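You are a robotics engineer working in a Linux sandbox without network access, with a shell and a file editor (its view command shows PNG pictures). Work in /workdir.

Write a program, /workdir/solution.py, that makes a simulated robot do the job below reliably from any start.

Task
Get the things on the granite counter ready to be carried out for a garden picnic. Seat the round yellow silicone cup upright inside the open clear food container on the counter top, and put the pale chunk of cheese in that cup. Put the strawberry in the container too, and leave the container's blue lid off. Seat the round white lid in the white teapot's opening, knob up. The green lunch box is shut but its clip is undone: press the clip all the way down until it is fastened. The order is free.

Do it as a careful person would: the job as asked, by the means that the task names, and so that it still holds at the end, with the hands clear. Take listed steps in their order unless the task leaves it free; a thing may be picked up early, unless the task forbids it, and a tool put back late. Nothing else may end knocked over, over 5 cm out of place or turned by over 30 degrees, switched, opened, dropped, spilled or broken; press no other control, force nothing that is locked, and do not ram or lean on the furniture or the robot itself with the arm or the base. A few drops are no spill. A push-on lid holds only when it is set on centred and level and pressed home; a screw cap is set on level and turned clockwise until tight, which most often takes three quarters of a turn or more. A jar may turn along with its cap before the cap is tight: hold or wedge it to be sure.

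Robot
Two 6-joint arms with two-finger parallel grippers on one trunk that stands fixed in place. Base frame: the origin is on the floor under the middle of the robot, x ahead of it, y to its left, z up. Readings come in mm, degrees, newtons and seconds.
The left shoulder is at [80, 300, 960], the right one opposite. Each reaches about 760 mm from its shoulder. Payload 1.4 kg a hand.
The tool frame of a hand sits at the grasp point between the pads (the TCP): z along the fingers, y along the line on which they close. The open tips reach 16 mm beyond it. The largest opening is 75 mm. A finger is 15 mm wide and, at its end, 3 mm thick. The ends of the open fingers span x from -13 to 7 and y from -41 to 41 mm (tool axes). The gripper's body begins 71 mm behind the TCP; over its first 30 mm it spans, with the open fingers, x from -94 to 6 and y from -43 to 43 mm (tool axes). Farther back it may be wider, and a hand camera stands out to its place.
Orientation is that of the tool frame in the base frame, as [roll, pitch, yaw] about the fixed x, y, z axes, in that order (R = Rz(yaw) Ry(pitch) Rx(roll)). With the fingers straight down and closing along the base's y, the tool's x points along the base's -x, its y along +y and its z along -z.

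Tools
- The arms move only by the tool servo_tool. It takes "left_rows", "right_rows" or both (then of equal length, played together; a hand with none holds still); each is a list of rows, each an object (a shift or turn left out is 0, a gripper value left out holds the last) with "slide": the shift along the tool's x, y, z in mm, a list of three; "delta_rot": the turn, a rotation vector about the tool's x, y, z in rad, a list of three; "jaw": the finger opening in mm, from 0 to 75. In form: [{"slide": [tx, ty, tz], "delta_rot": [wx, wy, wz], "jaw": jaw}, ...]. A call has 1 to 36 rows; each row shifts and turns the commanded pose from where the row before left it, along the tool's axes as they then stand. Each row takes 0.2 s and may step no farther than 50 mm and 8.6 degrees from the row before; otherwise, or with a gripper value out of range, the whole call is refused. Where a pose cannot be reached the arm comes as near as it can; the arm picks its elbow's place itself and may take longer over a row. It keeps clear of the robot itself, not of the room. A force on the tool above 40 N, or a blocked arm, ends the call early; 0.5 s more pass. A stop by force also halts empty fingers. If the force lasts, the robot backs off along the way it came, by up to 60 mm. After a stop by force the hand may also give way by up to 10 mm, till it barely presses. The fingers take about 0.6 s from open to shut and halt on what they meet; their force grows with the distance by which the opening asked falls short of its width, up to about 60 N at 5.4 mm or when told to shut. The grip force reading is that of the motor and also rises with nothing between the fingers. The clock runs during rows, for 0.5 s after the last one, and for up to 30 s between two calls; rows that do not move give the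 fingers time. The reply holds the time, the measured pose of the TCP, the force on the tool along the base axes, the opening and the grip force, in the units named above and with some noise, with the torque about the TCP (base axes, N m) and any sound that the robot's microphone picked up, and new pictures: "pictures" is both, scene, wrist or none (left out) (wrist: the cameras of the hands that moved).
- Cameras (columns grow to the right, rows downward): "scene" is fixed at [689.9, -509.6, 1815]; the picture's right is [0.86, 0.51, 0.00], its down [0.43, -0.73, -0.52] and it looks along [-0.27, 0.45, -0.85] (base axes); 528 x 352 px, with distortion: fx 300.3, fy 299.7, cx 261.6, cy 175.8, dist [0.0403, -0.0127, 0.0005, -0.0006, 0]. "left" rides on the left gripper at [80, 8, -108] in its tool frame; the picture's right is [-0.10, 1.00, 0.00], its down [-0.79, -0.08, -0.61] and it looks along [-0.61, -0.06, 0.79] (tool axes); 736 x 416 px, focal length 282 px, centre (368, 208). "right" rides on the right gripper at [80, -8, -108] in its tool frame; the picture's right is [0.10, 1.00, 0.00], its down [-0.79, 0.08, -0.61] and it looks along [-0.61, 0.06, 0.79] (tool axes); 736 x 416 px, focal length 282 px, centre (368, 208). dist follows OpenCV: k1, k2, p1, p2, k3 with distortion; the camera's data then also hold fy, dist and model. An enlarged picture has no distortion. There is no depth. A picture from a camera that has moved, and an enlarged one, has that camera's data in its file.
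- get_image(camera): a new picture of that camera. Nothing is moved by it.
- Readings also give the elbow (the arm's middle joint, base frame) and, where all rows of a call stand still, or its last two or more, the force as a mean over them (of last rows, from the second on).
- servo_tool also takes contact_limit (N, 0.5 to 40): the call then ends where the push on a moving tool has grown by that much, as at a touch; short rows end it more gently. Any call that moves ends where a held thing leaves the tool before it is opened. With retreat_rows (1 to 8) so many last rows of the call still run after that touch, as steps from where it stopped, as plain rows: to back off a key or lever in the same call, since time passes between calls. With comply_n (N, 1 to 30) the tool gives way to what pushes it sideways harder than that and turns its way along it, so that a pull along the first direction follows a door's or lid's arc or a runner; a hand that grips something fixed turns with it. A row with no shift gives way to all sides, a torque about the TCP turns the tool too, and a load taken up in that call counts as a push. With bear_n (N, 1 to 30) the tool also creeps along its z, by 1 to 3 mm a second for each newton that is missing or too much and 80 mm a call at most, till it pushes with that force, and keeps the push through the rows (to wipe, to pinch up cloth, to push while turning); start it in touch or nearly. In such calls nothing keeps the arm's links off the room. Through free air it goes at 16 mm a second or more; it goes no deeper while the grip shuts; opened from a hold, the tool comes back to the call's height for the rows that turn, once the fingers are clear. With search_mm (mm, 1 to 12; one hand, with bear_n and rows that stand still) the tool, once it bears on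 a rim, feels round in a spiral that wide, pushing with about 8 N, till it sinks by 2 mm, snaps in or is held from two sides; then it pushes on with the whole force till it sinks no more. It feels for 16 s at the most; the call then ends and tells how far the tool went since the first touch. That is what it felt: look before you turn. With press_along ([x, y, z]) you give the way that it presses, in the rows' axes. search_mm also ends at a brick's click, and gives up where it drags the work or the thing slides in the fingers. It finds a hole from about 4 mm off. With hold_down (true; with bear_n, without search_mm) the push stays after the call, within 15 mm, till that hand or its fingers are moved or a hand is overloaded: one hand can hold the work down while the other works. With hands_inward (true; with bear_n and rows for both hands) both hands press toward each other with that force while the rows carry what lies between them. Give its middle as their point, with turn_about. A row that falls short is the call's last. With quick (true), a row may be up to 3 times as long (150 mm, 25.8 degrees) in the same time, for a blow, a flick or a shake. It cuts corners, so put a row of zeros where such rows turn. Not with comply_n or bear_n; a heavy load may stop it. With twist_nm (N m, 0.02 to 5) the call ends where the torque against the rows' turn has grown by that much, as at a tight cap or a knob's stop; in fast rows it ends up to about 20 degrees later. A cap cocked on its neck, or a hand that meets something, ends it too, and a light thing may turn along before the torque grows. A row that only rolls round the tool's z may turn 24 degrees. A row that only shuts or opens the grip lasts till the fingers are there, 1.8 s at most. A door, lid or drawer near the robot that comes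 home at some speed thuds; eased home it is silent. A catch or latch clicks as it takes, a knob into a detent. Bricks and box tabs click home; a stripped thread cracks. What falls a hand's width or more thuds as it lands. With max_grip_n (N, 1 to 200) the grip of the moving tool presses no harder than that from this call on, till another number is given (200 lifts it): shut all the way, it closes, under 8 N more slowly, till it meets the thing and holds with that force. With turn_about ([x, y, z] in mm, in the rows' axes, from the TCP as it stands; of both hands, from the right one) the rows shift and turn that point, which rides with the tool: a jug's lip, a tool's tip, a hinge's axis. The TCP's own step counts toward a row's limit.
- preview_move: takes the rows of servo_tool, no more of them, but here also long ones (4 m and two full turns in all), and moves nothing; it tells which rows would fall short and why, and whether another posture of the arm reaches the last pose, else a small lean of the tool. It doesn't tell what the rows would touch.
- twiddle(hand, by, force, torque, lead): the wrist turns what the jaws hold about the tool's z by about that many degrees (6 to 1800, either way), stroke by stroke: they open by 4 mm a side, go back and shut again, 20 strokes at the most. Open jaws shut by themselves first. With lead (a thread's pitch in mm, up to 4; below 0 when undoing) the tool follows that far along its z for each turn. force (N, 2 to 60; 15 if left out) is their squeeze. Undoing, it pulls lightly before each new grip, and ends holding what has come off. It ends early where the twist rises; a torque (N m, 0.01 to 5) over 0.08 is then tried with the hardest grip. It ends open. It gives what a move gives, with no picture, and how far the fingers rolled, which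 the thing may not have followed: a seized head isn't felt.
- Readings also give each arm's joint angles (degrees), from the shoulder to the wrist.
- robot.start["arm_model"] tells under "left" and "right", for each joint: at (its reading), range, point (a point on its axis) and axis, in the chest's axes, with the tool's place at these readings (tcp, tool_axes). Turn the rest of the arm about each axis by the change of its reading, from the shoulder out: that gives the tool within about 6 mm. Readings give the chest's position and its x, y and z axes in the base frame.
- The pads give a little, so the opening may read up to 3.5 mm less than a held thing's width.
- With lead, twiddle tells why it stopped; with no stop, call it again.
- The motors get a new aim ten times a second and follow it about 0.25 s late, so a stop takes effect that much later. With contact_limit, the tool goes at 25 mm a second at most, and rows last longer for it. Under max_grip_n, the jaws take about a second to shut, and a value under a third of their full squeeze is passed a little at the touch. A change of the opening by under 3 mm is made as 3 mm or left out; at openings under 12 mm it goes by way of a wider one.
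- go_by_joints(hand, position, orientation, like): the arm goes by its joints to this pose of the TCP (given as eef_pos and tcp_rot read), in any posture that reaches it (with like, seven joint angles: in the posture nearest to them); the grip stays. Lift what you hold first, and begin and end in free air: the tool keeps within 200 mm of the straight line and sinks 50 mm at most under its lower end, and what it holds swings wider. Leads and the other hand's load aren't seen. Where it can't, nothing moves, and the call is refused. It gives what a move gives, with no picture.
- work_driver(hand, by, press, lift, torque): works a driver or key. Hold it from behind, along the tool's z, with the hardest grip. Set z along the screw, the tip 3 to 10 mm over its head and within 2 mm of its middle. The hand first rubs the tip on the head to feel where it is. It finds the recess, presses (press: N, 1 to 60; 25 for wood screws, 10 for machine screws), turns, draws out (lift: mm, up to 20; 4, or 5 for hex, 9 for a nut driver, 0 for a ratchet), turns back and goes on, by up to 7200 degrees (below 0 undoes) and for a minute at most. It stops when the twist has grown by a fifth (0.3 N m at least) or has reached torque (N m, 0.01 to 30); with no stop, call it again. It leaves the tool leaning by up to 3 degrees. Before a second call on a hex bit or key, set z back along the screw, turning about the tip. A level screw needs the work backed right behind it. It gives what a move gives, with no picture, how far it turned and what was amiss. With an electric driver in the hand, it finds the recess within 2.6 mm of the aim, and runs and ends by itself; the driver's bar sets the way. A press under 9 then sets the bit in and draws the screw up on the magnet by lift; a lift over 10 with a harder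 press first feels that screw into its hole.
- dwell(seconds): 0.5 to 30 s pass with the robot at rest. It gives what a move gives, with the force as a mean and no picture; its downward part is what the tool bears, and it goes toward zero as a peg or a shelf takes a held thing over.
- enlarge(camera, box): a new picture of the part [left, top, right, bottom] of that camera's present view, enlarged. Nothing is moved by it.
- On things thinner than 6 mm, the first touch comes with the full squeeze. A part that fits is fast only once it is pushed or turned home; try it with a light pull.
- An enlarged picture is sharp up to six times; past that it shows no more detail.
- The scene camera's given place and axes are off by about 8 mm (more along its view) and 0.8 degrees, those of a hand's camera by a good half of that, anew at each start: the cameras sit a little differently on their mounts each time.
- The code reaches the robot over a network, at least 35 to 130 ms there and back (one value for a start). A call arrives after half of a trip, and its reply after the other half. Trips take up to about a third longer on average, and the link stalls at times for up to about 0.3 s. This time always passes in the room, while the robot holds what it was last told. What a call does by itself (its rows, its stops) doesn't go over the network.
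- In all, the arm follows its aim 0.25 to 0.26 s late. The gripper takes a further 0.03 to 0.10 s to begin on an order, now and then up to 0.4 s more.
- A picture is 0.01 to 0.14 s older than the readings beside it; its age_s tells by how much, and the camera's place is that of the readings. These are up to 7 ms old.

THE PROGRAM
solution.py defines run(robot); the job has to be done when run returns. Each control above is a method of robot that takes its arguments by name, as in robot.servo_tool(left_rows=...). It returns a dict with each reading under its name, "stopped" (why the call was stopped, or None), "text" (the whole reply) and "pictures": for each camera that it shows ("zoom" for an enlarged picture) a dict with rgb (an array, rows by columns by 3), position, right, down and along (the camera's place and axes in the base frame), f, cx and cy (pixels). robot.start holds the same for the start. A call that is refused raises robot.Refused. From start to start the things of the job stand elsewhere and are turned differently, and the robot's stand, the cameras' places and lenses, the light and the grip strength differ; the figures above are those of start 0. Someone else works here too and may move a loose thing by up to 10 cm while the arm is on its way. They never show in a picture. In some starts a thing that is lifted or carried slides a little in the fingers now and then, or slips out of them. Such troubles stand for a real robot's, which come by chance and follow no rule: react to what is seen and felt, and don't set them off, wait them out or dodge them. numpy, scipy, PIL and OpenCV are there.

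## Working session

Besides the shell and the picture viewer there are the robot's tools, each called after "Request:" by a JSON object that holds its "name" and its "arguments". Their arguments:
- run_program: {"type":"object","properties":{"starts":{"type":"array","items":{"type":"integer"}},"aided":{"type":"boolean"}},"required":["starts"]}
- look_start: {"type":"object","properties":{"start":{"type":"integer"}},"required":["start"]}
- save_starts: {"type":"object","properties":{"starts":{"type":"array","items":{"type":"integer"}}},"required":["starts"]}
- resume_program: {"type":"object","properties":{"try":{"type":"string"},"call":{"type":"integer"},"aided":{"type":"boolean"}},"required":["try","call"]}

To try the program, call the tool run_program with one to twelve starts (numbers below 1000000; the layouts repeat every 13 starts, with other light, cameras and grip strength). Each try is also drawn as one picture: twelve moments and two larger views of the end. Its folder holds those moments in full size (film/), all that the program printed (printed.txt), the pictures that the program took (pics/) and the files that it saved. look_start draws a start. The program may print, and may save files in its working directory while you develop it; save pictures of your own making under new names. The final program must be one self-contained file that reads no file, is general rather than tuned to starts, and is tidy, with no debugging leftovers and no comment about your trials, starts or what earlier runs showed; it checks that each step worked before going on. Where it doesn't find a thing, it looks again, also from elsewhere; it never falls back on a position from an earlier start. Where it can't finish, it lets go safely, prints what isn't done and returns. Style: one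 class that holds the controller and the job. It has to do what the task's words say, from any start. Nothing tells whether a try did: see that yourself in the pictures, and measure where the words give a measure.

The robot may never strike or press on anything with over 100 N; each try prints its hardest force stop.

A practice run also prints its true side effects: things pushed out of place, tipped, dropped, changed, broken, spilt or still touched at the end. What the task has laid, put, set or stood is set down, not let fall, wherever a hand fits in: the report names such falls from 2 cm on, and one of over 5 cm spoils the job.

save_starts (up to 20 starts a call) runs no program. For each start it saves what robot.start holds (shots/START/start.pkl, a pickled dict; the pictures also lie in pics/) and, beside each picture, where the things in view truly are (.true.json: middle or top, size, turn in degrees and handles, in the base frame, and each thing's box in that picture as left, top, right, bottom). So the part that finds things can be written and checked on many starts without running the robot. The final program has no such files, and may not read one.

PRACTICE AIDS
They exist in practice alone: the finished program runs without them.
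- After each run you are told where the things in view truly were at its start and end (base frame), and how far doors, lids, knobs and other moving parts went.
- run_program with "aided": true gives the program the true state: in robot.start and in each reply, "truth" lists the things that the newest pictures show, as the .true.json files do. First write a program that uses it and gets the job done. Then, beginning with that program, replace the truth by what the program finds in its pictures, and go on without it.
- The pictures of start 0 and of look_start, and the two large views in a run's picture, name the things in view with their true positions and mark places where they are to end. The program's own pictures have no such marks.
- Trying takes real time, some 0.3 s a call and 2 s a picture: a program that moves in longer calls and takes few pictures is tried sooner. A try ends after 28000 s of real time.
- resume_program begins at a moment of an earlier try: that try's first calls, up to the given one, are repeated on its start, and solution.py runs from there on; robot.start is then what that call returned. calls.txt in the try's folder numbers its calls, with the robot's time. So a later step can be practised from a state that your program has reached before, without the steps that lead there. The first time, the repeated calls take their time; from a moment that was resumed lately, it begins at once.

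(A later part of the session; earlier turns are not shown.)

Request:
{"name": "run_program", "arguments": {"starts": [125,135,129,134,126,127,130,131,133,136]}}

```text
start 125: the program ran to its end; ended at 398 s after 237 calls; force stops 6, the hardest at 50 N; side effects: lunch box was pushed out of place; picture: runs/088_start125/film.png
truly, at the start (base frame, mm): muffin cup middle [537.0, 102.0, 930.0], turned -162.0 degrees; food container middle [544.0, -44.0, 943.0], turned -4.0 degrees; parmesan chunk middle [404.0, 82.0, 927.0], turned 52.0 degrees; strawberry middle [426.0, 133.0, 928.0], turned 108.0 degrees; teapot lid middle [504.0, -328.0, 934.0], turned -173.0 degrees; teapot middle [686.0, -284.0, 973.0], turned -62.0 degrees; lunch box clip middle [489.0, 291.0, 976.0], turned to 90.0 degrees (shut 0.0, open 90.0); dishwasher start button middle [376.0, -525.0, 835.0], slid to -0.0 (shut 0.0, open 3.0); lunch box middle [576.0, 291.0, 936.0], turned -90.0 degrees; lunch box lid middle [577.0, 293.0, 982.0], turned to -0.0 degrees (shut 0.0, open 105.0); narrow cabinet drawer middle [581.0, 187.0, 775.0], slid to 0.0 (shut 0.0, open 400.0); dishwasher door middle [405.0, -322.0, 489.0], turned to 0.0 degrees (shut 0.0, open 88.0)
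truly, at the end (base frame, mm): muffin cup middle [562.0, -39.0, 934.0], turned 179.0 degrees; food container middle [557.0, -40.0, 943.0], turned -3.0 degrees; parmesan chunk middle [562.0, -39.0, 951.0], turned 19.0 degrees; strawberry middle [519.0, -32.0, 932.0], turned 71.0 degrees; teapot lid middle [685.0, -287.0, 1043.0], turned -165.0 degrees; teapot middle [685.0, -283.0, 973.0], turned -61.0 degrees; lunch box clip middle [577.0, 290.0, 950.0], turned to 7.3 degrees (shut 0.0, open 90.0); dishwasher start button middle [376.0, -525.0, 835.0], slid to -0.0 (shut 0.0, open 3.0); lunch box lid middle [657.0, 292.0, 982.0], turned to -0.0 degrees (shut 0.0, open 105.0); lunch box middle [656.0, 290.0, 936.0], turned -90.0 degrees; toaster lever middle [705.0, 635.0, 1023.0], slid to -0.0 (shut 0.0, open 60.0)
truly, parts that move: lunch box clip turns from 0 (shut) to 90 (open) degrees: 90 at the start, 6.4 to 90 on the way, 7.3 at the end; dishwasher start button slides from 0 (shut) to 3 (open) mm: -0 at the start, -0 to -0 on the way, -0 at the end; lunch box lid turns from 0 (shut) to 105 (open) degrees: -0 at the start, -0 to -0 on the way, -0 at the end; narrow cabinet drawer slides from 0 (shut) to 400 (open) mm: 0 at the start, 0 to 0 on the way, 0 at the end; dishwasher door turns from 0 (shut) to 88 (open) degrees: 0 at the start, 0 to 0 on the way, 0 at the end; toaster lever slides from 0 (shut) to 60 (open) mm: -0 at the start, -0 to -0 on the way, -0 at the end; toaster cancel button slides from 0 (shut) to 3 (open) mm: -0 at the start, -0 to -0 on the way, -0 at the end; toaster dial turns from 0 (shut) to 240 (open) degrees: 120 at the start, 120 to 120 on the way, 120 at the end
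Not done: the clip is not fastened (it did not click).

start 135: the program ran to its end; ended at 315 s after 181 calls; force stops 0; side effects: none; picture: runs/088_start135/film.png
truly, at the start (base frame, mm): muffin cup middle [650.0, 190.0, 930.0], turned 46.0 degrees; food container middle [616.0, 47.0, 943.0], turned -161.0 degrees; parmesan chunk middle [454.0, 131.0, 927.0], turned -176.0 degrees; strawberry middle [453.0, 232.0, 928.0], turned -64.0 degrees; teapot lid middle [507.0, -127.0, 934.0], turned -154.0 degrees; teapot middle [650.0, -166.0, 973.0], turned -90.0 degrees; lunch box clip middle [539.0, 370.0, 976.0], turned to 90.0 degrees (shut 0.0, open 90.0); dishwasher start button middle [426.0, -325.0, 835.0], slid to -0.0 (shut 0.0, open 3.0); lunch box middle [626.0, 370.0, 936.0], turned -90.0 degrees; lunch box lid middle [627.0, 372.0, 982.0], turned to -0.0 degrees (shut 0.0, open 105.0); narrow cabinet drawer middle [631.0, 387.0, 775.0], slid to 0.0 (shut 0.0, open 400.0)
truly, at the end (base frame, mm): muffin cup middle [632.0, 54.0, 934.0], turned 7.0 degrees; food container middle [616.0, 47.0, 943.0], turned -161.0 degrees; parmesan chunk middle [632.0, 54.0, 949.0], turned 144.0 degrees; strawberry middle [594.0, 25.0, 928.0], turned -8.0 degrees; teapot lid middle [648.0, -167.0, 1043.0], turned -160.0 degrees; teapot middle [650.0, -166.0, 973.0], turned -90.0 degrees; lunch box clip middle [555.0, 370.0, 949.0], turned to 0.0 degrees (shut 0.0, open 90.0); dishwasher start button middle [426.0, -325.0, 835.0], slid to -0.0 (shut 0.0, open 3.0); lunch box lid middle [632.0, 372.0, 982.0], turned to -0.0 degrees (shut 0.0, open 105.0); lunch box middle [631.0, 370.0, 936.0], turned -90.0 degrees
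truly, parts that move: lunch box clip turns from 0 (shut) to 90 (open) degrees: 90 at the start, 0 to 90 on the way, 0 at the end; dishwasher start button slides from 0 (shut) to 3 (open) mm: -0 at the start, -0 to -0 on the way, -0 at the end; lunch box lid turns from 0 (shut) to 105 (open) degrees: -0 at the start, -0 to -0 on the way, -0 at the end; narrow cabinet drawer slides from 0 (shut) to 400 (open) mm: 0 at the start, 0 to 0 on the way, 0 at the end; garbage disposal switch turns from -24 (shut) to 24 (open) degrees: -24 at the start, -24 to -24 on the way, -24 at the end

start 129: the program ran to its end; ended at 577 s after 319 calls; force stops 0; side effects: none; picture: runs/088_start129/film.png
truly, at the start (base frame, mm): muffin cup middle [577.0, 188.0, 930.0], turned 142.0 degrees; food container middle [726.0, -9.0, 943.0], turned -11.0 degrees; parmesan chunk middle [602.0, 15.0, 927.0], turned 77.0 degrees; strawberry middle [629.0, 105.0, 928.0], turned -16.0 degrees; teapot lid middle [570.0, -153.0, 934.0], turned 100.0 degrees; teapot middle [721.0, -330.0, 973.0], turned 4.0 degrees; lunch box clip middle [639.0, 319.0, 976.0], turned to 90.0 degrees (shut 0.0, open 90.0); dishwasher start button middle [526.0, -275.0, 835.0], slid to -0.0 (shut 0.0, open 3.0); lunch box middle [726.0, 319.0, 936.0], turned -90.0 degrees; lunch box lid middle [727.0, 321.0, 982.0], turned to -0.0 degrees (shut 0.0, open 105.0); narrow cabinet drawer middle [731.0, 437.0, 775.0], slid to 0.0 (shut 0.0, open 400.0)
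truly, at the end (base frame, mm): muffin cup middle [717.0, -3.0, 934.0], turned 65.0 degrees; food container middle [703.0, 2.0, 943.0], turned -14.0 degrees; parmesan chunk middle [716.0, -3.0, 943.0], turned 67.0 degrees; strawberry middle [675.0, 8.0, 932.0], turned -77.0 degrees; teapot lid middle [722.0, -329.0, 1043.0], turned 83.0 degrees; teapot middle [721.0, -330.0, 973.0], turned 4.0 degrees; lunch box clip middle [656.0, 319.0, 949.0], turned to 0.0 degrees (shut 0.0, open 90.0); dishwasher start button middle [526.0, -275.0, 835.0], slid to -0.0 (shut 0.0, open 3.0); lunch box lid middle [733.0, 321.0, 982.0], turned to -0.0 degrees (shut 0.0, open 105.0); lunch box middle [732.0, 319.0, 936.0], turned -90.0 degrees
truly, parts that move: lunch box clip turns from 0 (shut) to 90 (open) degrees: 90 at the start, -0 to 90 on the way, 0 at the end; dishwasher start button slides from 0 (shut) to 3 (open) mm: -0 at the start, -0 to -0 on the way, -0 at the end; lunch box lid turns from 0 (shut) to 105 (open) degrees: -0 at the start, -0 to -0 on the way, -0 at the end; narrow cabinet drawer slides from 0 (shut) to 400 (open) mm: 0 at the start, 0 to 0 on the way, 0 at the end; garbage disposal switch turns from -24 (shut) to 24 (open) degrees: -24 at the start, -24 to -24 on the way, -24 at the end; dishwasher door turns from 0 (shut) to 88 (open) degrees: 0 at the start, 0 to 0 on the way, 0 at the end

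start 134: the program ran to its end; ended at 321 s after 173 calls; force stops 0; side effects: none; picture: runs/088_start134/film.png
truly, at the start (base frame, mm): muffin cup middle [490.0, 100.0, 930.0], turned 100.0 degrees; food container middle [619.0, -80.0, 943.0], turned -85.0 degrees; parmesan chunk middle [432.0, -13.0, 927.0], turned 89.0 degrees; strawberry middle [509.0, -24.0, 928.0], turned 119.0 degrees; teapot lid middle [470.0, -195.0, 934.0], turned -55.0 degrees; teapot middle [698.0, -313.0, 973.0], turned -114.0 degrees; lunch box clip middle [539.0, 234.0, 976.0], turned to 90.0 degrees (shut 0.0, open 90.0); dishwasher start button middle [426.0, -475.0, 835.0], slid to -0.0 (shut 0.0, open 3.0); lunch box middle [626.0, 234.0, 936.0], turned -90.0 degrees; lunch box lid middle [627.0, 236.0, 982.0], turned to -0.0 degrees (shut 0.0, open 105.0); narrow cabinet drawer middle [631.0, 237.0, 775.0], slid to 0.0 (shut 0.0, open 400.0); dishwasher door middle [455.0, -272.0, 489.0], turned to 0.0 degrees (shut 0.0, open 88.0)
truly, at the end (base frame, mm): muffin cup middle [623.0, -65.0, 934.0], turned 62.0 degrees; food container middle [619.0, -80.0, 943.0], turned -85.0 degrees; parmesan chunk middle [623.0, -65.0, 951.0], turned 31.0 degrees; strawberry middle [644.0, -110.0, 932.0], turned 89.0 degrees; teapot lid middle [694.0, -315.0, 1043.0], turned -69.0 degrees; teapot middle [698.0, -313.0, 973.0], turned -114.0 degrees; lunch box clip middle [550.0, 234.0, 949.0], turned to 0.0 degrees (shut 0.0, open 90.0); dishwasher start button middle [426.0, -475.0, 835.0], slid to -0.0 (shut 0.0, open 3.0); lunch box lid middle [627.0, 236.0, 982.0], turned to -0.0 degrees (shut 0.0, open 105.0); lunch box middle [627.0, 234.0, 936.0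], turned -90.0 degrees
truly, parts that move: lunch box clip turns from 0 (shut) to 90 (open) degrees: 90 at the start, 0 to 90 on the way, 0 at the end; dishwasher start button slides from 0 (shut) to 3 (open) mm: -0 at the start, -0 to -0 on the way, -0 at the end; lunch box lid turns from 0 (shut) to 105 (open) degrees: -0 at the start, -0 to -0 on the way, -0 at the end; narrow cabinet drawer slides from 0 (shut) to 400 (open) mm: 0 at the start, 0 to 0 on the way, 0 at the end; dishwasher door turns from 0 (shut) to 88 (open) degrees: 0 at the start, 0 to 0 on the way, 0 at the end; toaster cancel button slides from 0 (shut) to 3 (open) mm: -0 at the start, -0 to -0 on the way, -0 at the end; garbage disposal switch turns from -24 (shut) to 24 (open) degrees: -24 at the start, -24 to -24 on the way, -24 at the end

start 126: the program ran to its end; ended at 335 s after 179 calls; force stops 0; side effects: none; picture: runs/088_start126/film.png
truly, at the start (base frame, mm): muffin cup middle [601.0, 95.0, 930.0], turned 75.0 degrees; food container middle [575.0, -25.0, 943.0], turned -179.0 degrees; parmesan chunk middle [550.0, -133.0, 927.0], turned 112.0 degrees; strawberry middle [470.0, 9.0, 928.0], turned -108.0 degrees; teapot lid middle [497.0, -267.0, 934.0], turned 44.0 degrees; teapot middle [787.0, -275.0, 973.0], turned -67.0 degrees; lunch box clip middle [539.0, 260.0, 976.0], turned to 90.0 degrees (shut 0.0, open 90.0); dishwasher start button middle [426.0, -275.0, 835.0], slid to -0.0 (shut 0.0, open 3.0); lunch box middle [626.0, 260.0, 936.0], turned -90.0 degrees; lunch box lid middle [627.0, 262.0, 982.0], turned to -0.0 degrees (shut 0.0, open 105.0); narrow cabinet drawer middle [631.0, 437.0, 775.0], slid to 0.0 (shut 0.0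, open 400.0)
truly, at the end (base frame, mm): muffin cup middle [598.0, -21.0, 934.0], turned 68.0 degrees; food container middle [575.0, -25.0, 943.0], turned -178.0 degrees; parmesan chunk middle [598.0, -21.0, 950.0], turned 123.0 degrees; strawberry middle [552.0, -27.0, 932.0], turned -104.0 degrees; teapot lid middle [787.0, -275.0, 1043.0], turned 71.0 degrees; teapot middle [786.0, -274.0, 973.0], turned -65.0 degrees; lunch box clip middle [551.0, 260.0, 949.0], turned to -0.0 degrees (shut 0.0, open 90.0); dishwasher start button middle [426.0, -275.0, 835.0], slid to -0.0 (shut 0.0, open 3.0); lunch box lid middle [628.0, 262.0, 982.0], turned to -0.0 degrees (shut 0.0, open 105.0); lunch box middle [627.0, 260.0, 936.0], turned -90.0 degrees
truly, parts that move: lunch box clip turns from 0 (shut) to 90 (open) degrees: 90 at the start, 0 to 90 on the way, -0 at the end; dishwasher start button slides from 0 (shut) to 3 (open) mm: -0 at the start, -0 to -0 on the way, -0 at the end; lunch box lid turns from 0 (shut) to 105 (open) degrees: -0 at the start, -0 to -0 on the way, -0 at the end; narrow cabinet drawer slides from 0 (shut) to 400 (open) mm: 0 at the start, 0 to 0 on the way, 0 at the end; garbage disposal switch turns from -24 (shut) to 24 (open) degrees: -24 at the start, -24 to -24 on the way, -24 at the end

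start 127: the program ran to its end; ended at 325 s after 189 calls; force stops 0; side effects: none; picture: runs/088_start127/film.png
truly, at the start (base frame, mm): muffin cup middle [566.0, 143.0, 930.0], turned -14.0 degrees; food container middle [533.0, 28.0, 943.0], turned 4.0 degrees; parmesan chunk middle [417.0, 89.0, 927.0], turned 14.0 degrees; strawberry middle [426.0, 211.0, 928.0], turned 43.0 degrees; teapot lid middle [461.0, -122.0, 934.0], turned -74.0 degrees; teapot middle [676.0, -324.0, 973.0], turned -158.0 degrees; lunch box clip middle [489.0, 321.0, 976.0], turned to 90.0 degrees (shut 0.0, open 90.0); lunch box middle [576.0, 321.0, 936.0], turned -90.0 degrees; lunch box lid middle [577.0, 323.0, 982.0], turned to -0.0 degrees (shut 0.0, open 105.0); narrow cabinet drawer middle [581.0, 487.0, 775.0], slid to 0.0 (shut 0.0, open 400.0); carrot end middle [580.0, -510.0, 706.0], turned 10.0 degrees
truly, at the end (base frame, mm): muffin cup middle [547.0, 40.0, 934.0], turned -19.0 degrees; food container middle [533.0, 28.0, 943.0], turned 4.0 degrees; parmesan chunk middle [547.0, 40.0, 951.0], turned 47.0 degrees; strawberry middle [516.0, 8.0, 932.0], turned 25.0 degrees; teapot lid middle [670.0, -324.0, 1043.0], turned -98.0 degrees; teapot middle [676.0, -324.0, 973.0], turned -158.0 degrees; lunch box clip middle [504.0, 321.0, 949.0], turned to 0.0 degrees (shut 0.0, open 90.0); lunch box lid middle [581.0, 323.0, 982.0], turned to -0.0 degrees (shut 0.0, open 105.0); lunch box middle [580.0, 321.0, 936.0], turned -90.0 degrees
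truly, parts that move: lunch box clip turns from 0 (shut) to 90 (open) degrees: 90 at the start, 0 to 90 on the way, 0 at the end; lunch box lid turns from 0 (shut) to 105 (open) degrees: -0 at the start, -0 to -0 on the way, -0 at the end; narrow cabinet drawer slides from 0 (shut) to 400 (open) mm: 0 at the start, 0 to 0 on the way, 0 at the end; dishwasher start button slides from 0 (shut) to 3 (open) mm: -0 at the start, -0 to -0 on the way, -0 at the end; garbage disposal switch turns from -24 (shut) to 24 (open) degrees: -24 at the start, -24 to -24 on the way, -24 at the end

start 130: the program ran to its end; ended at 323 s after 191 calls; force stops 0; side effects: none; picture: runs/088_start130/film.png
truly, at the start (base frame, mm): muffin cup middle [577.0, 217.0, 930.0], turned -76.0 degrees; food container middle [566.0, 98.0, 943.0], turned -165.0 degrees; parmesan chunk middle [406.0, 77.0, 927.0], turned -130.0 degrees; strawberry middle [430.0, 295.0, 928.0], turned 155.0 degrees; teapot lid middle [408.0, -32.0, 934.0], turned -101.0 degrees; teapot middle [615.0, -295.0, 973.0], turned 179.0 degrees; lunch box clip middle [489.0, 383.0, 976.0], turned to 90.0 degrees (shut 0.0, open 90.0); dishwasher start button middle [376.0, -325.0, 835.0], slid to -0.0 (shut 0.0, open 3.0); lunch box middle [576.0, 383.0, 936.0], turned -90.0 degrees; lunch box lid middle [577.0, 385.0, 982.0], turned to -0.0 degrees (shut 0.0, open 105.0); narrow cabinet drawer middle [581.0, 387.0, 775.0], slid to 0.0 (shut 0.0, open 400.0); dishwasher door middle [405.0, -122.0, 489.0], turned to 0.0 degrees (shut 0.0, open 88.0)
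truly, at the end (base frame, mm): muffin cup middle [583.0, 105.0, 934.0], turned -89.0 degrees; food container middle [572.0, 100.0, 943.0], turned -166.0 degrees; parmesan chunk middle [583.0, 105.0, 951.0], turned -99.0 degrees; strawberry middle [562.0, 68.0, 932.0], turned 146.0 degrees; teapot lid middle [608.0, -294.0, 1043.0], turned -140.0 degrees; teapot middle [615.0, -295.0, 973.0], turned 179.0 degrees; lunch box clip middle [505.0, 383.0, 949.0], turned to 0.0 degrees (shut 0.0, open 90.0); lunch box lid middle [582.0, 385.0, 982.0], turned to -0.0 degrees (shut 0.0, open 105.0); lunch box middle [581.0, 383.0, 936.0], turned -90.0 degrees
truly, parts that move: lunch box clip turns from 0 (shut) to 90 (open) degrees: 90 at the start, 0 to 90 on the way, 0 at the end; dishwasher start button slides from 0 (shut) to 3 (open) mm: -0 at the start, -0 to -0 on the way, -0 at the end; lunch box lid turns from 0 (shut) to 105 (open) degrees: -0 at the start, -0 to -0 on the way, -0 at the end; narrow cabinet drawer slides from 0 (shut) to 400 (open) mm: 0 at the start, 0 to 0 on the way, 0 at the end; dishwasher door turns from 0 (shut) to 88 (open) degrees: 0 at the start, 0 to 0 on the way, 0 at the end; garbage disposal switch turns from -24 (shut) to 24 (open) degrees: -24 at the start, -24 to -24 on the way, -24 at the end; toaster cancel button slides from 0 (shut) to 3 (open) mm: -0 at the start, -0 to -0 on the way, -0 at the end

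start 131: the program ran to its end; ended at 447 s after 245 calls; force stops 0; side effects: none; picture: runs/088_start131/film.png
truly, at the start (base frame, mm): muffin cup middle [635.0, 82.0, 930.0], turned -5.0 degrees; food container middle [617.0, -63.0, 943.0], turned 173.0 degrees; parmesan chunk middle [506.0, -62.0, 927.0], turned 11.0 degrees; strawberry middle [440.0, 66.0, 928.0], turned -36.0 degrees; teapot lid middle [515.0, -283.0, 934.0], turned -9.0 degrees; teapot middle [749.0, -286.0, 973.0], turned -57.0 degrees; lunch box clip middle [539.0, 252.0, 976.0], turned to 90.0 degrees (shut 0.0, open 90.0); dishwasher start button middle [426.0, -575.0, 835.0], slid to -0.0 (shut 0.0, open 3.0); lunch box middle [626.0, 252.0, 936.0], turned -90.0 degrees; lunch box lid middle [627.0, 254.0, 982.0], turned to -0.0 degrees (shut 0.0, open 105.0); narrow cabinet drawer middle [631.0, 137.0, 775.0], slid to 0.0 (shut 0.0, open 400.0); dishwasher door middle [455.0, -372.0, 489.0], turned to 0.0 degrees (shut 0.0, open 88.0); toaster cancel button middle [666.0, 549.0, 961.0], slid to -0.0 (shut 0.0, open 3.0)
truly, at the end (base frame, mm): muffin cup middle [633.0, -67.0, 934.0], turned -28.0 degrees; food container middle [617.0, -63.0, 943.0], turned 173.0 degrees; parmesan chunk middle [634.0, -67.0, 948.0], turned 16.0 degrees; strawberry middle [589.0, -52.0, 932.0], turned -77.0 degrees; teapot lid middle [751.0, -288.0, 1043.0], turned -33.0 degrees; teapot middle [749.0, -286.0, 973.0], turned -56.0 degrees; lunch box clip middle [550.0, 252.0, 949.0], turned to 0.0 degrees (shut 0.0, open 90.0); dishwasher start button middle [426.0, -575.0, 835.0], slid to -0.0 (shut 0.0, open 3.0); lunch box lid middle [627.0, 254.0, 982.0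], turned to -0.0 degrees (shut 0.0, open 105.0); lunch box middle [626.0, 252.0, 936.0], turned -90.0 degrees; toaster cancel button middle [666.0, 549.0, 961.0], slid to -0.0 (shut 0.0, open 3.0); toaster dial middle [660.0, 619.0, 961.0], turned to 120.0 degrees (shut 0.0, open 240.0)
truly, parts that move: lunch box clip turns from 0 (shut) to 90 (open) degrees: 90 at the start, -0 to 90 on the way, 0 at the end; dishwasher start button slides from 0 (shut) to 3 (open) mm: -0 at the start, -0 to -0 on the way, -0 at the end; lunch box lid turns from 0 (shut) to 105 (open) degrees: -0 at the start, -0 to -0 on the way, -0 at the end; narrow cabinet drawer slides from 0 (shut) to 400 (open) mm: 0 at the start, 0 to 0 on the way, 0 at the end; dishwasher door turns from 0 (shut) to 88 (open) degrees: 0 at the start, 0 to 0 on the way, 0 at the end; toaster cancel button slides from 0 (shut) to 3 (open) mm: -0 at the start, -0 to -0 on the way, -0 at the end; toaster dial turns from 0 (shut) to 240 (open) degrees: 120 at the start, 120 to 120 on the way, 120 at the end; garbage disposal switch turns from -24 (shut) to 24 (open) degrees: -24 at the start, -24 to -24 on the way, -24 at the end

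start 133: the program ran to its end; ended at 318 s after 186 calls; force stops 0; side effects: none; picture: runs/088_start133/film.png
truly, at the start (base frame, mm): muffin cup middle [531.0, 244.0, 930.0], turned -18.0 degrees; food container middle [662.0, 124.0, 943.0], turned 115.0 degrees; parmesan chunk middle [520.0, 51.0, 927.0], turned -31.0 degrees; strawberry middle [467.0, 134.0, 928.0], turned 0.0 degrees; teapot lid middle [419.0, -221.0, 934.0], turned -2.0 degrees; teapot middle [679.0, -236.0, 973.0], turned -53.0 degrees; lunch box clip middle [591.0, 360.0, 976.0], turned to 90.0 degrees (shut 0.0, open 90.0); dishwasher start button middle [326.0, -275.0, 835.0], slid to -0.0 (shut 0.0, open 3.0); narrow cabinet drawer middle [531.0, 437.0, 775.0], slid to 0.0 (shut 0.0, open 400.0); lunch box lid middle [679.0, 362.0, 982.0], turned to -0.0 degrees (shut 0.0, open 105.0); lunch box middle [678.0, 360.0, 936.0], turned -90.0 degrees
truly, at the end (base frame, mm): muffin cup middle [663.0, 105.0, 934.0], turned 0.0 degrees; food container middle [662.0, 124.0, 943.0], turned 115.0 degrees; parmesan chunk middle [664.0, 104.0, 948.0], turned 0.0 degrees; strawberry middle [664.0, 150.0, 932.0], turned 4.0 degrees; teapot lid middle [681.0, -239.0, 1043.0], turned 14.0 degrees; teapot middle [679.0, -236.0, 973.0], turned -53.0 degrees; lunch box clip middle [614.0, 361.0, 949.0], turned to 0.0 degrees (shut 0.0, open 90.0); lunch box lid middle [691.0, 363.0, 982.0], turned to -0.0 degrees (shut 0.0, open 105.0); narrow cabinet drawer middle [531.0, 437.0, 775.0], slid to 0.0 (shut 0.0, open 400.0); lunch box middle [690.0, 360.0, 936.0], turned -91.0 degrees
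truly, parts that move: lunch box clip turns from 0 (shut) to 90 (open) degrees: 90 at the start, -0 to 90 on the way, 0 at the end; dishwasher start button slides from 0 (shut) to 3 (open) mm: -0 at the start, -0 to -0 on the way, -0 at the end; narrow cabinet drawer slides from 0 (shut) to 400 (open) mm: 0 at the start, 0 to 0 on the way, 0 at the end; lunch box lid turns from 0 (shut) to 105 (open) degrees: -0 at the start, -0 to -0 on the way, -0 at the end; sink tip-out front turns from 0 (shut) to 38 (open) degrees: -0 at the start, -0 to -0 on the way, -0 at the end; garbage disposal switch turns from -24 (shut) to 24 (open) degrees: -24 at the start, -24 to -24 on the way, -24 at the end

start 136: the program ran to its end; ended at 301 s after 174 calls; force stops 0; side effects: none; picture: runs/088_start136/film.png
truly, at the start (base frame, mm): muffin cup middle [601.0, 159.0, 930.0], turned 20.0 degrees; food container middle [552.0, 43.0, 943.0], turned -8.0 degrees; parmesan chunk middle [415.0, 53.0, 927.0], turned 166.0 degrees; strawberry middle [408.0, 195.0, 928.0], turned -22.0 degrees; teapot lid middle [467.0, -99.0, 934.0], turned 7.0 degrees; teapot middle [682.0, -249.0, 973.0], turned 25.0 degrees; lunch box clip middle [489.0, 367.0, 976.0], turned to 90.0 degrees (shut 0.0, open 90.0); dishwasher start button middle [376.0, -325.0, 835.0], slid to -0.0 (shut 0.0, open 3.0); lunch box middle [576.0, 367.0, 936.0], turned -90.0 degrees; lunch box lid middle [577.0, 369.0, 982.0], turned to -0.0 degrees (shut 0.0, open 105.0); narrow cabinet drawer middle [581.0, 387.0, 775.0], slid to 0.0 (shut 0.0, open 400.0); dishwasher door middle [405.0, -122.0, 489.0], turned to 0.0 degrees (shut 0.0, open 88.0)
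truly, at the end (base frame, mm): muffin cup middle [573.0, 44.0, 934.0], turned 30.0 degrees; food container middle [552.0, 43.0, 943.0], turned -8.0 degrees; parmesan chunk middle [573.0, 44.0, 948.0], turned 165.0 degrees; strawberry middle [516.0, 47.0, 932.0], turned -5.0 degrees; teapot lid middle [682.0, -247.0, 1043.0], turned -9.0 degrees; teapot middle [681.0, -249.0, 973.0], turned 26.0 degrees; lunch box clip middle [501.0, 367.0, 949.0], turned to -0.0 degrees (shut 0.0, open 90.0); lunch box lid middle [578.0, 369.0, 982.0], turned to -0.0 degrees (shut 0.0, open 105.0); dishwasher start button middle [376.0, -325.0, 835.0], slid to -0.0 (shut 0.0, open 3.0); lunch box middle [577.0, 367.0, 936.0], turned -90.0 degrees; narrow cabinet drawer middle [581.0, 387.0, 775.0], slid to 0.0 (shut 0.0, open 400.0)
truly, parts that move: lunch box clip turns from 0 (shut) to 90 (open) degrees: 90 at the start, -0 to 90 on the way, -0 at the end; dishwasher start button slides from 0 (shut) to 3 (open) mm: -0 at the start, -0 to -0 on the way, -0 at the end; lunch box lid turns from 0 (shut) to 105 (open) degrees: -0 at the start, -0 to -0 on the way, -0 at the end; narrow cabinet drawer slides from 0 (shut) to 400 (open) mm: 0 at the start, 0 to 0 on the way, 0 at the end; dishwasher door turns from 0 (shut) to 88 (open) degrees: 0 at the start, 0 to 0 on the way, 0 at the end; garbage disposal switch turns from -24 (shut) to 24 (open) degrees: -24 at the start, -24 to -24 on the way, -24 at the end; toaster cancel button slides from 0 (shut) to 3 (open) mm: -0 at the start, -0 to -0 on the way, -0 at the end
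```

```bash
cd /workdir; cmp solution.py dev/solution_v17.py && echo same; sed -n '170,240p' runs/088_start125/calls.txt | tr '\n' ';'; cat dev/clipstat.py; grep -h "press\|!!" runs/078_start*/log.txt | sed 's/  */ /g' | cut -c1-140 | head -50
```

```text
same
170 295.1 s get_image;171 296.7 s servo_tool;172 297.6 s servo_tool;173 297.7 s get_image;174 298.9 s servo_tool;175 299.8 s servo_tool;176 301.3 s servo_tool;177 302.3 s servo_tool;178 303.0 s servo_tool;179 304.2 s servo_tool;180 306.4 s servo_tool;181 307.3 s servo_tool;182 308.1 s servo_tool;183 309.6 s servo_tool;184 314.1 s servo_tool;185 314.2 s get_image;186 316.4 s servo_tool;187 320.4 s servo_tool;188 325.2 s servo_tool;189 325.3 s get_image;190 326.6 s servo_tool;191 329.0 s servo_tool;192 329.7 s servo_tool;193 330.5 s servo_tool;194 334.8 s servo_tool;195 337.5 s servo_tool;196 338.9 s servo_tool;197 339.9 s servo_tool;198 341.5 s servo_tool;199 341.6 s get_image;200 343.3 s servo_tool;201 344.8 s servo_tool;202 344.8 s get_image;203 346.1 s servo_tool;204 348.5 s servo_tool;205 349.2 s servo_tool;206 350.0 s servo_tool;207 352.5 s servo_tool;208 354.9 s servo_tool;209 356.3 s servo_tool;210 357.2 s servo_tool;211 358.7 s servo_tool;212 358.8 s get_image;213 360.8 s servo_tool;214 362.2 s servo_tool;215 362.2 s get_image;216 363.6 s servo_tool;217 366.0 s servo_tool;218 366.7 s servo_tool;219 367.5 s servo_tool;220 370.0 s servo_tool;221 372.4 s servo_tool;222 373.8 s servo_tool;223 374.7 s servo_tool;224 376.5 s servo_tool;225 376.8 s get_image;226 378.7 s servo_tool;227 380.1 s servo_tool;228 380.2 s get_image;229 382.1 s servo_tool;230 384.4 s servo_tool;231 385.2 s servo_tool;232 386.0 s servo_tool;233 388.4 s servo_tool;234 390.8 s servo_tool;235 392.1 s servo_tool;236 393.1 s servo_tool;237 397.9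 s servo_tool;from lab import *
import sys,glob
for f in sorted(sum([glob.glob(f'/workdir/runs/{r}_start*/log.pkl') for r in sys.argv[1:]],[])):
    V,L=pickle.load(open(f,'rb')); txt=open(f[:-3]+'txt').read(); n0=int(txt.split('mark cheese call ')[1].split()[0]) if 'mark cheese' in txt else 0
    s=''; b0=None; last=None
    for n,name,kw,r in L:
        if n<=n0: continue
        T={t['name']:t for t in r.get('truth',[])}
        if 'lunch box' not in T: continue
        b=np.array(T['lunch box']['centre'][:2]); 
        if b0 is None: b0=last=b
        h='left' if 'left_rows' in kw else 'right'
        if kw.get('quick') or norm(b-last)>2:
            s+=f" [{n}{'Q' if kw.get('quick') else ''} {(b-last)[0]:.0f},{(b-last)[1]:.0f} y{T['lunch box']['yaw']:.0f} c{T.get('lunch box clip',{}).get('now','?')}{' STOP' if r['stopped'] else ''}]"; last=b
    print(f.split('/')[3][:3]+f.split('/')[3][9:],'L',int(f.split('start')[1].split('/')[0])%13,b0,s)
 press 27 [ 1.8 -1.2 1.2] 0
 [213] !! stopped in row 11 (left hand): the arm was blocked (hand on something outside); the commanded pose is now the measured one [-5. 0.
 press 39 [ 4.6 -0.3 0.7] 0
 [225] !! stopped in row 10 (left hand): the force on the tool passed its limit at 47 N (the readings are from after the stop); the commande
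 press 51 [ 6.6 -2.6 -0.4] 1
 [216] !! None ['heard: click'] [-5.5 -0.4 -1.9]
 press 27 [ 3.3 -1.2 -0.5] 1
 press 27 [3.2 0.1 1.9] 0
 [209] !! stopped in row 11 (left hand): the arm was blocked (hand on something outside); the commanded pose is now the measured one [-9.3 -
 press 39 [9.8 0.9 0.9] 0
 [221] !! stopped in row 10 (left hand): the arm was blocked (hand on something outside); the commanded pose is now the measured one [-10.2 
 press 51 [ 7.3 0.8 -0.7] 0
 self.press(hand, finger, turn(2, at[5] % 180 - 90) @ [.26 + 2.2 / self.firmness, 0, -1], self.firmness)
 File "/workdir/dev/core.py", line 1628, in press
 [224] !! None ['heard: click'] [ 5. 1. -1.]
 [190] !! None ['heard: click'] [-6.9 0.3 -1.1]
 press 27 [ 2.9 -0.7 0.1] 1
 press 27 [1.5 1.2 1.2] 0
 [206] !! stopped in row 11 (left hand): the arm was blocked (hand on something outside); the commanded pose is now the measured one [-2.4 0
 press 39 [ 5.8 0.7 -0.9] 1
 [168] !! stopped in row 5 (left hand): the held thing left the tool; the commanded pose is now the measured one [ 1.2 -2.1 0.4]
 [209] !! None ['heard: click'] [-5.9 -2.2 -0.9]
 press 27 [ 2.7 1.7 -0.4] 1
 [61] !! stopped in row 7 (right hand): the held thing left the tool; the commanded pose is now the measured one [ 0. -0.1 0.2]
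 press 27 [ 0.4 -1.6 0.8] 0
 [222] !! stopped in row 11 (left hand): the arm was blocked (hand on something outside); the commanded pose is now the measured one [-1.7 0
 press 39 [ 4.6 -0.7 -0.8] 1
 [190] !! None ['heard: click'] [-3.7 2.3 -1.2]
 press 27 [ 2. -0.2 0.1] 1
 [196] !! None ['heard: click'] [ 2.5 -0.2 1.9]
 press 27 [ 3.3 0. -0.1] 1
 press 27 [1.1 0.7 0.1] 0
 [207] !! stopped in row 11 (left hand): the arm was blocked (hand on something outside); the commanded pose is now the measured one [-2. -0
 press 39 [ 5.6 0.9 -1.2] 1
 [200] !! None ['heard: click'] [ 1.6 0.5 -0.7]
 press 27 [13.3 1.6 1.1] 1
 [293] !! None ['heard: click'] [1.9 0. 0.9]
 press 27 [ 3.5 0.7 -0.5] 1
```

View /workdir/runs/088_start125/film.png

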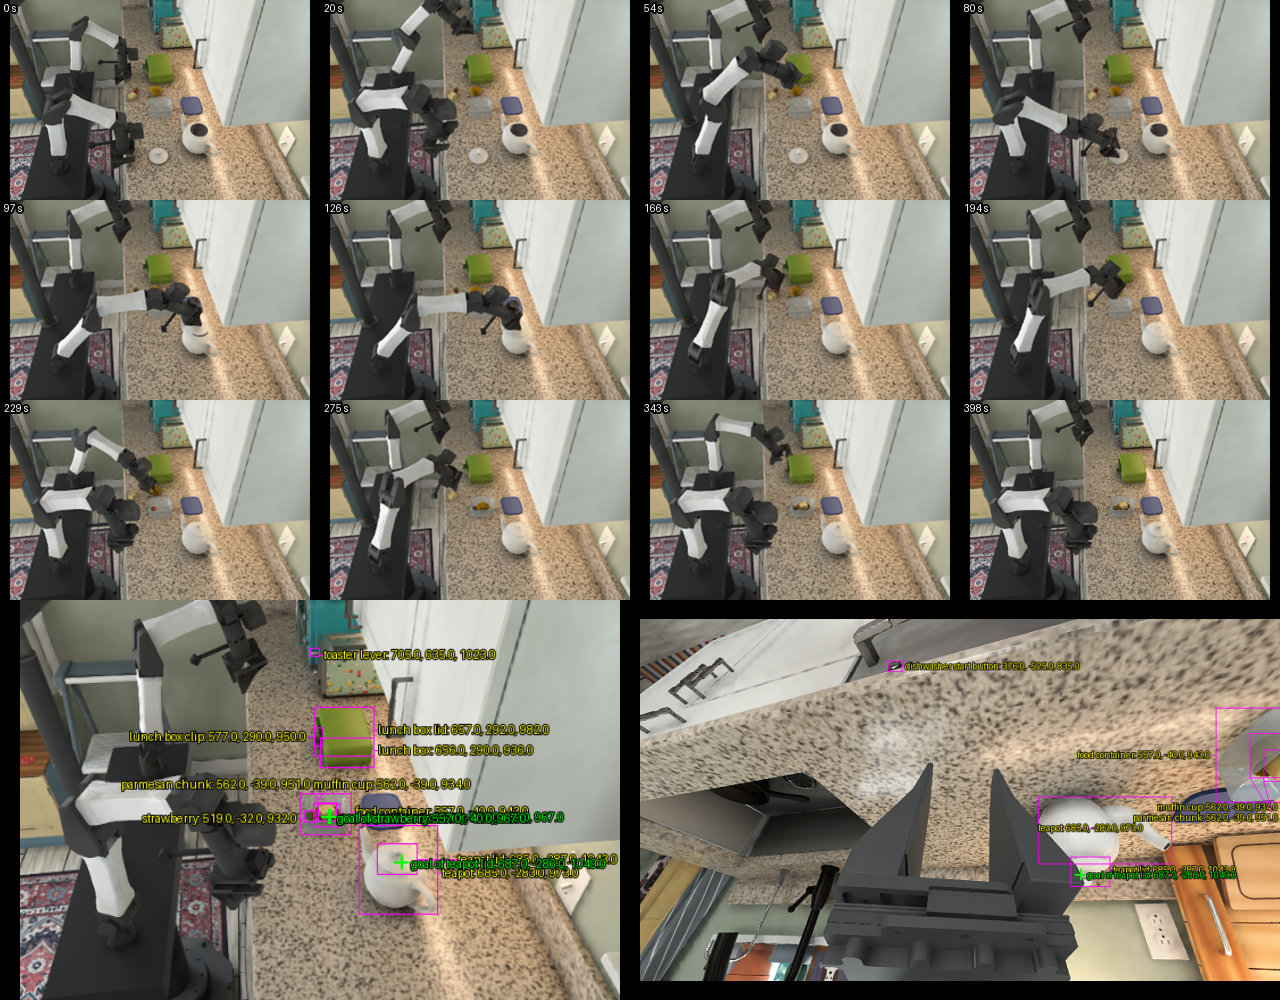

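```bash
cd /workdir; cmp solution.py dev/solution_v17.py && echo same; wc -l solution.py; ls runs | tail -15; cat runs/088_start125/printed.txt | tail -60
```

```text
same
1704 solution.py
085_start122
086_start112
086_start40
086_start43
087_start122
088_start125
088_start126
088_start127
088_start129
088_start130
088_start131
088_start133
088_start134
088_start135
088_start136
Not done: the clip is not fastened (it did not click).
```

View /workdir/runs/088_start135/film.png

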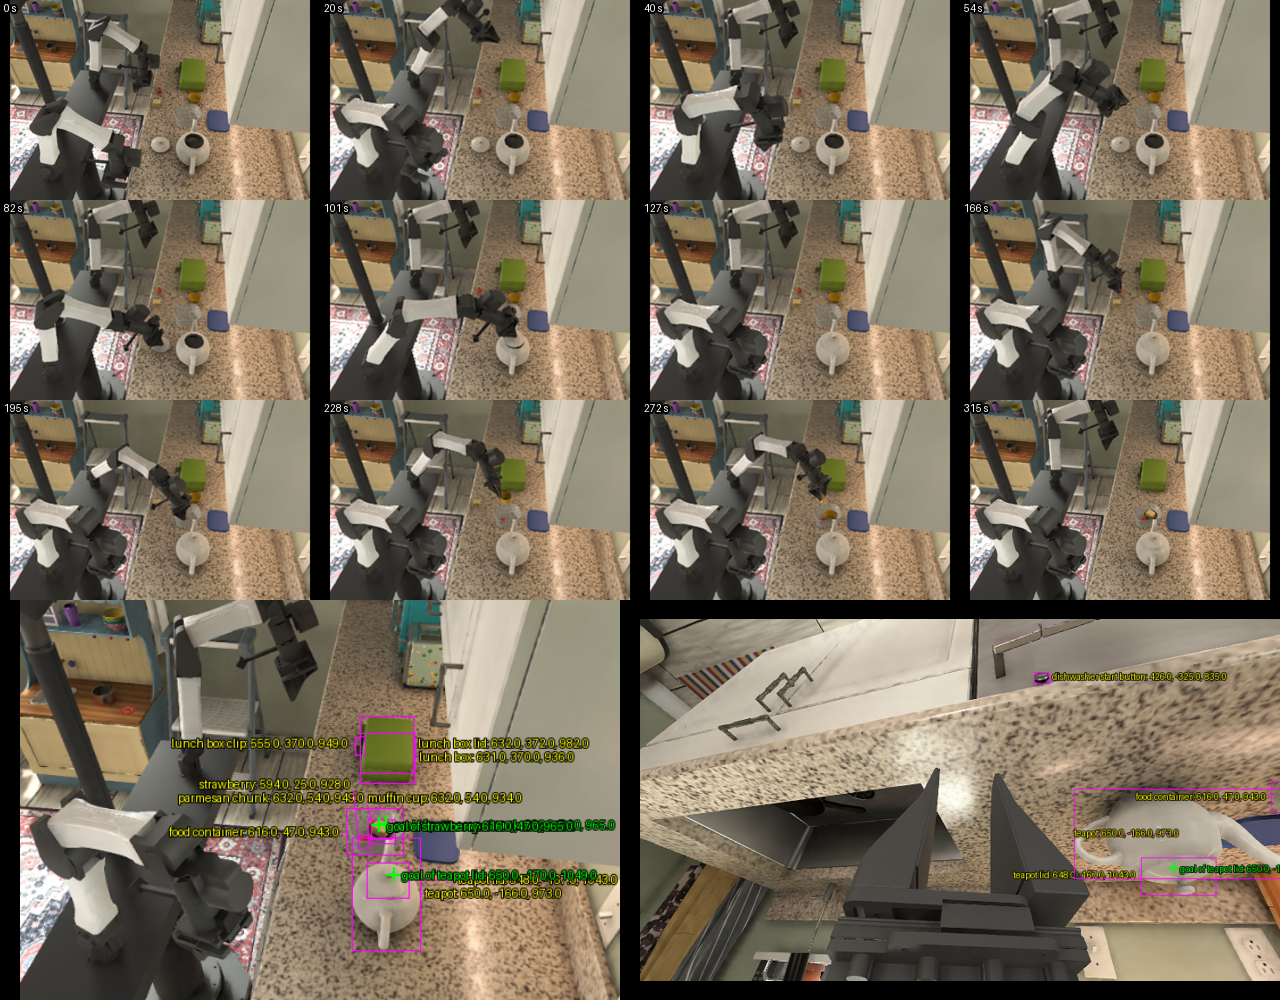

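```bash
cd /workdir; grep -n "def " solution.py | sed -n 1,200p | grep -n -i "clip\|press\|box"; awk '/def fasten_clip/,/def finish|def run\(/' solution.py | head -190
```

```text
139:1615:    def clip_way(self, R):
140:1624:    def clip_stance(self):
141:1638:    def fasten_clip(self):
142:1664:    def press(self, hand, point, direction, force):
    def fasten_clip(self):
        """One go at the clip: lead its tab down, then press, harder each time, and listen for the click."""
        if self.clicks:
            return
        self.make_sure('box')
        hand, R = self.clip_stance()
        self.jaws(hand, 73, max_grip_n=200)
        self.go(hand, *self.raised(hand, self.clip_way(R)[0][1], R, 25, 10))
        at, support = self.find([self.look(hand)], 'box', self.at['box'])
        if support < .4 or norm(at[:2] - self.at['box'][:2]) > 15:
            raise Trouble('the box is not where it was')
        self.note('box', at)
        way, finger = self.clip_way(R)
        self.line(hand, way[1], R)
        self.follow(hand, *self.order_for(hand, way[2:-2], np.tile(R, (len(way) - 4, 1, 1))))
        for p in way[-2:]:
            self.line(hand, p, R)
        for _ in range(2):
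            if not self.clicks and norm(self.pose(hand)[0] - way[-1]) < 14:
                self.press(hand, finger, turn(2, at[5] % 180 - 90) @ [.26 + 2.2 / self.firmness, 0, -1], self.firmness)
                self.firmness = min(self.firmness + 12, 57)
        self.line(hand, self.pose(hand)[0] + [-12, 0, 45], R)
        self.play(hand, [{}] * 2)
        if not self.clicks:
            raise Trouble('it did not click')

    def press(self, hand, point, direction, force):
        """Push with a force at a point of the tool for a moment, by asking the soft joints to go beyond it and back."""
        rise = np.r_[np.linspace(0, 23, 7), 23, 12 + force / 1.8, force]
        postures = self.posture(hand) + np.outer(np.r_[rise, rise[::-1]], self.strain(hand, point, direction))
        with suppress(Trouble):
            self.play(hand, self.rows(*links(hand, postures)[4:]), quick=True)

    # ----------------------------------------------------------------- the job

    def insist(self, things, step, goes):
        """Try a step till it works; gives what was wrong the last time if it never does."""
        for _ in range(goes):
            try:
                return step()
            except Exception as trouble:
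                reason = str(trouble) or repr(trouble)
            self.recover()
            self.doubted.update(things)
        return reason

    def do_job(self):
        why = self.insist((), self.survey, 2)
        if why:
            print(f'Nothing is done: {why}.')
            return
        undone = {}
        for name in ('lid', *CONTENTS):
            host = self.handling[name].host
            undone[f'the {name} is not in the {host}'] = self.insist((name, host), lambda: self.bring(name), 6)
        undone['the container is not back in its place'] = self.insist(('container',), self.return_container, 3)
        self.clicks = 0
        undone['the clip is not fastened'] = self.insist(('box',), self.fasten_clip, 4)
        for hand in SIDE:
            undone[f'the {hand} hand is not clear'] = self.insist((), lambda: self.park(hand), 2)
        for what, why in undone.items():
            if why:
                print(f'Not done: {what} ({why}).')


def run(robot):
```

```bash
cd /workdir; ls runs/088_start125; wc -l runs/088_start125/calls.txt; tail -150 runs/088_start125/calls.txt | cut -c1-220
```

```text
calls.txt
film
film.png
pics
printed.txt
solution.py
237 runs/088_start125/calls.txt
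88 177.4 s servo_tool
89 179.0 s servo_tool
90 180.5 s servo_tool
91 181.9 s servo_tool
92 182.6 s servo_tool
93 183.4 s servo_tool
94 184.1 s servo_tool
95 185.7 s servo_tool
96 186.6 s servo_tool
97 186.7 s get_image
98 192.5 s servo_tool
99 192.6 s get_image
100 194.2 s servo_tool
101 195.0 s servo_tool
102 195.0 s get_image
103 196.7 s servo_tool
104 196.7 s get_image
105 197.9 s servo_tool
106 199.6 s servo_tool
107 200.4 s servo_tool
108 201.8 s servo_tool
109 202.7 s servo_tool
110 203.7 s servo_tool
111 205.2 s servo_tool
112 209.8 s servo_tool
113 209.9 s get_image
114 217.0 s servo_tool
115 221.2 s servo_tool
116 221.3 s get_image
117 223.1 s servo_tool
118 223.9 s servo_tool
119 224.7 s servo_tool
120 224.7 s get_image
121 225.9 s servo_tool
122 226.7 s servo_tool
123 228.4 s servo_tool
124 229.4 s servo_tool
125 230.1 s servo_tool
126 230.2 s get_image
127 233.7 s servo_tool
128 235.3 s servo_tool
129 236.0 s servo_tool
130 236.1 s get_image
131 239.0 s servo_tool
132 239.1 s get_image
133 240.9 s servo_tool
134 241.0 s get_image
135 242.9 s servo_tool
136 243.0 s get_image
137 245.6 s servo_tool
138 246.4 s servo_tool
139 247.1 s servo_tool
140 247.9 s servo_tool
141 248.6 s servo_tool
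142 249.4 s servo_tool
143 250.2 s servo_tool
144 250.9 s servo_tool
145 252.5 s servo_tool
146 253.4 s servo_tool
147 255.0 s servo_tool
148 260.7 s servo_tool
149 265.6 s servo_tool
150 265.6 s get_image
151 275.2 s servo_tool
152 275.3 s get_image
153 276.6 s servo_tool
154 276.6 s get_image
155 278.7 s servo_tool
156 280.1 s servo_tool
157 280.9 s servo_tool
158 280.9 s get_image
159 284.1 s servo_tool
160 285.7 s servo_tool
161 286.6 s servo_tool
162 286.7 s get_image
163 290.0 s servo_tool
164 290.1 s get_image
165 291.9 s servo_tool
166 292.8 s servo_tool
167 293.6 s servo_tool
168 294.3 s servo_tool
169 295.1 s servo_tool
170 295.1 s get_image
171 296.7 s servo_tool
172 297.6 s servo_tool
173 297.7 s get_image
174 298.9 s servo_tool
175 299.8 s servo_tool
176 301.3 s servo_tool
177 302.3 s servo_tool
178 303.0 s servo_tool
179 304.2 s servo_tool
180 306.4 s servo_tool
181 307.3 s servo_tool
182 308.1 s servo_tool
183 309.6 s servo_tool
184 314.1 s servo_tool
185 314.2 s get_image
186 316.4 s servo_tool
187 320.4 s servo_tool
188 325.2 s servo_tool
189 325.3 s get_image
190 326.6 s servo_tool
191 329.0 s servo_tool
192 329.7 s servo_tool
193 330.5 s servo_tool
194 334.8 s servo_tool
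195 337.5 s servo_tool
196 338.9 s servo_tool
197 339.9 s servo_tool
198 341.5 s servo_tool
199 341.6 s get_image
200 343.3 s servo_tool
201 344.8 s servo_tool
202 344.8 s get_image
203 346.1 s servo_tool
204 348.5 s servo_tool
205 349.2 s servo_tool
206 350.0 s servo_tool
207 352.5 s servo_tool
208 354.9 s servo_tool
209 356.3 s servo_tool
210 357.2 s servo_tool
211 358.7 s servo_tool
212 358.8 s get_image
213 360.8 s servo_tool
214 362.2 s servo_tool
215 362.2 s get_image
216 363.6 s servo_tool
217 366.0 s servo_tool
218 366.7 s servo_tool
219 367.5 s servo_tool
220 370.0 s servo_tool
221 372.4 s servo_tool
222 373.8 s servo_tool
223 374.7 s servo_tool
224 376.5 s servo_tool
225 376.8 s get_image
226 378.7 s servo_tool
227 380.1 s servo_tool
228 380.2 s get_image
229 382.1 s servo_tool
230 384.4 s servo_tool
231 385.2 s servo_tool
232 386.0 s servo_tool
233 388.4 s servo_tool
234 390.8 s servo_tool
235 392.1 s servo_tool
236 393.1 s servo_tool
237 397.9 s servo_tool
```

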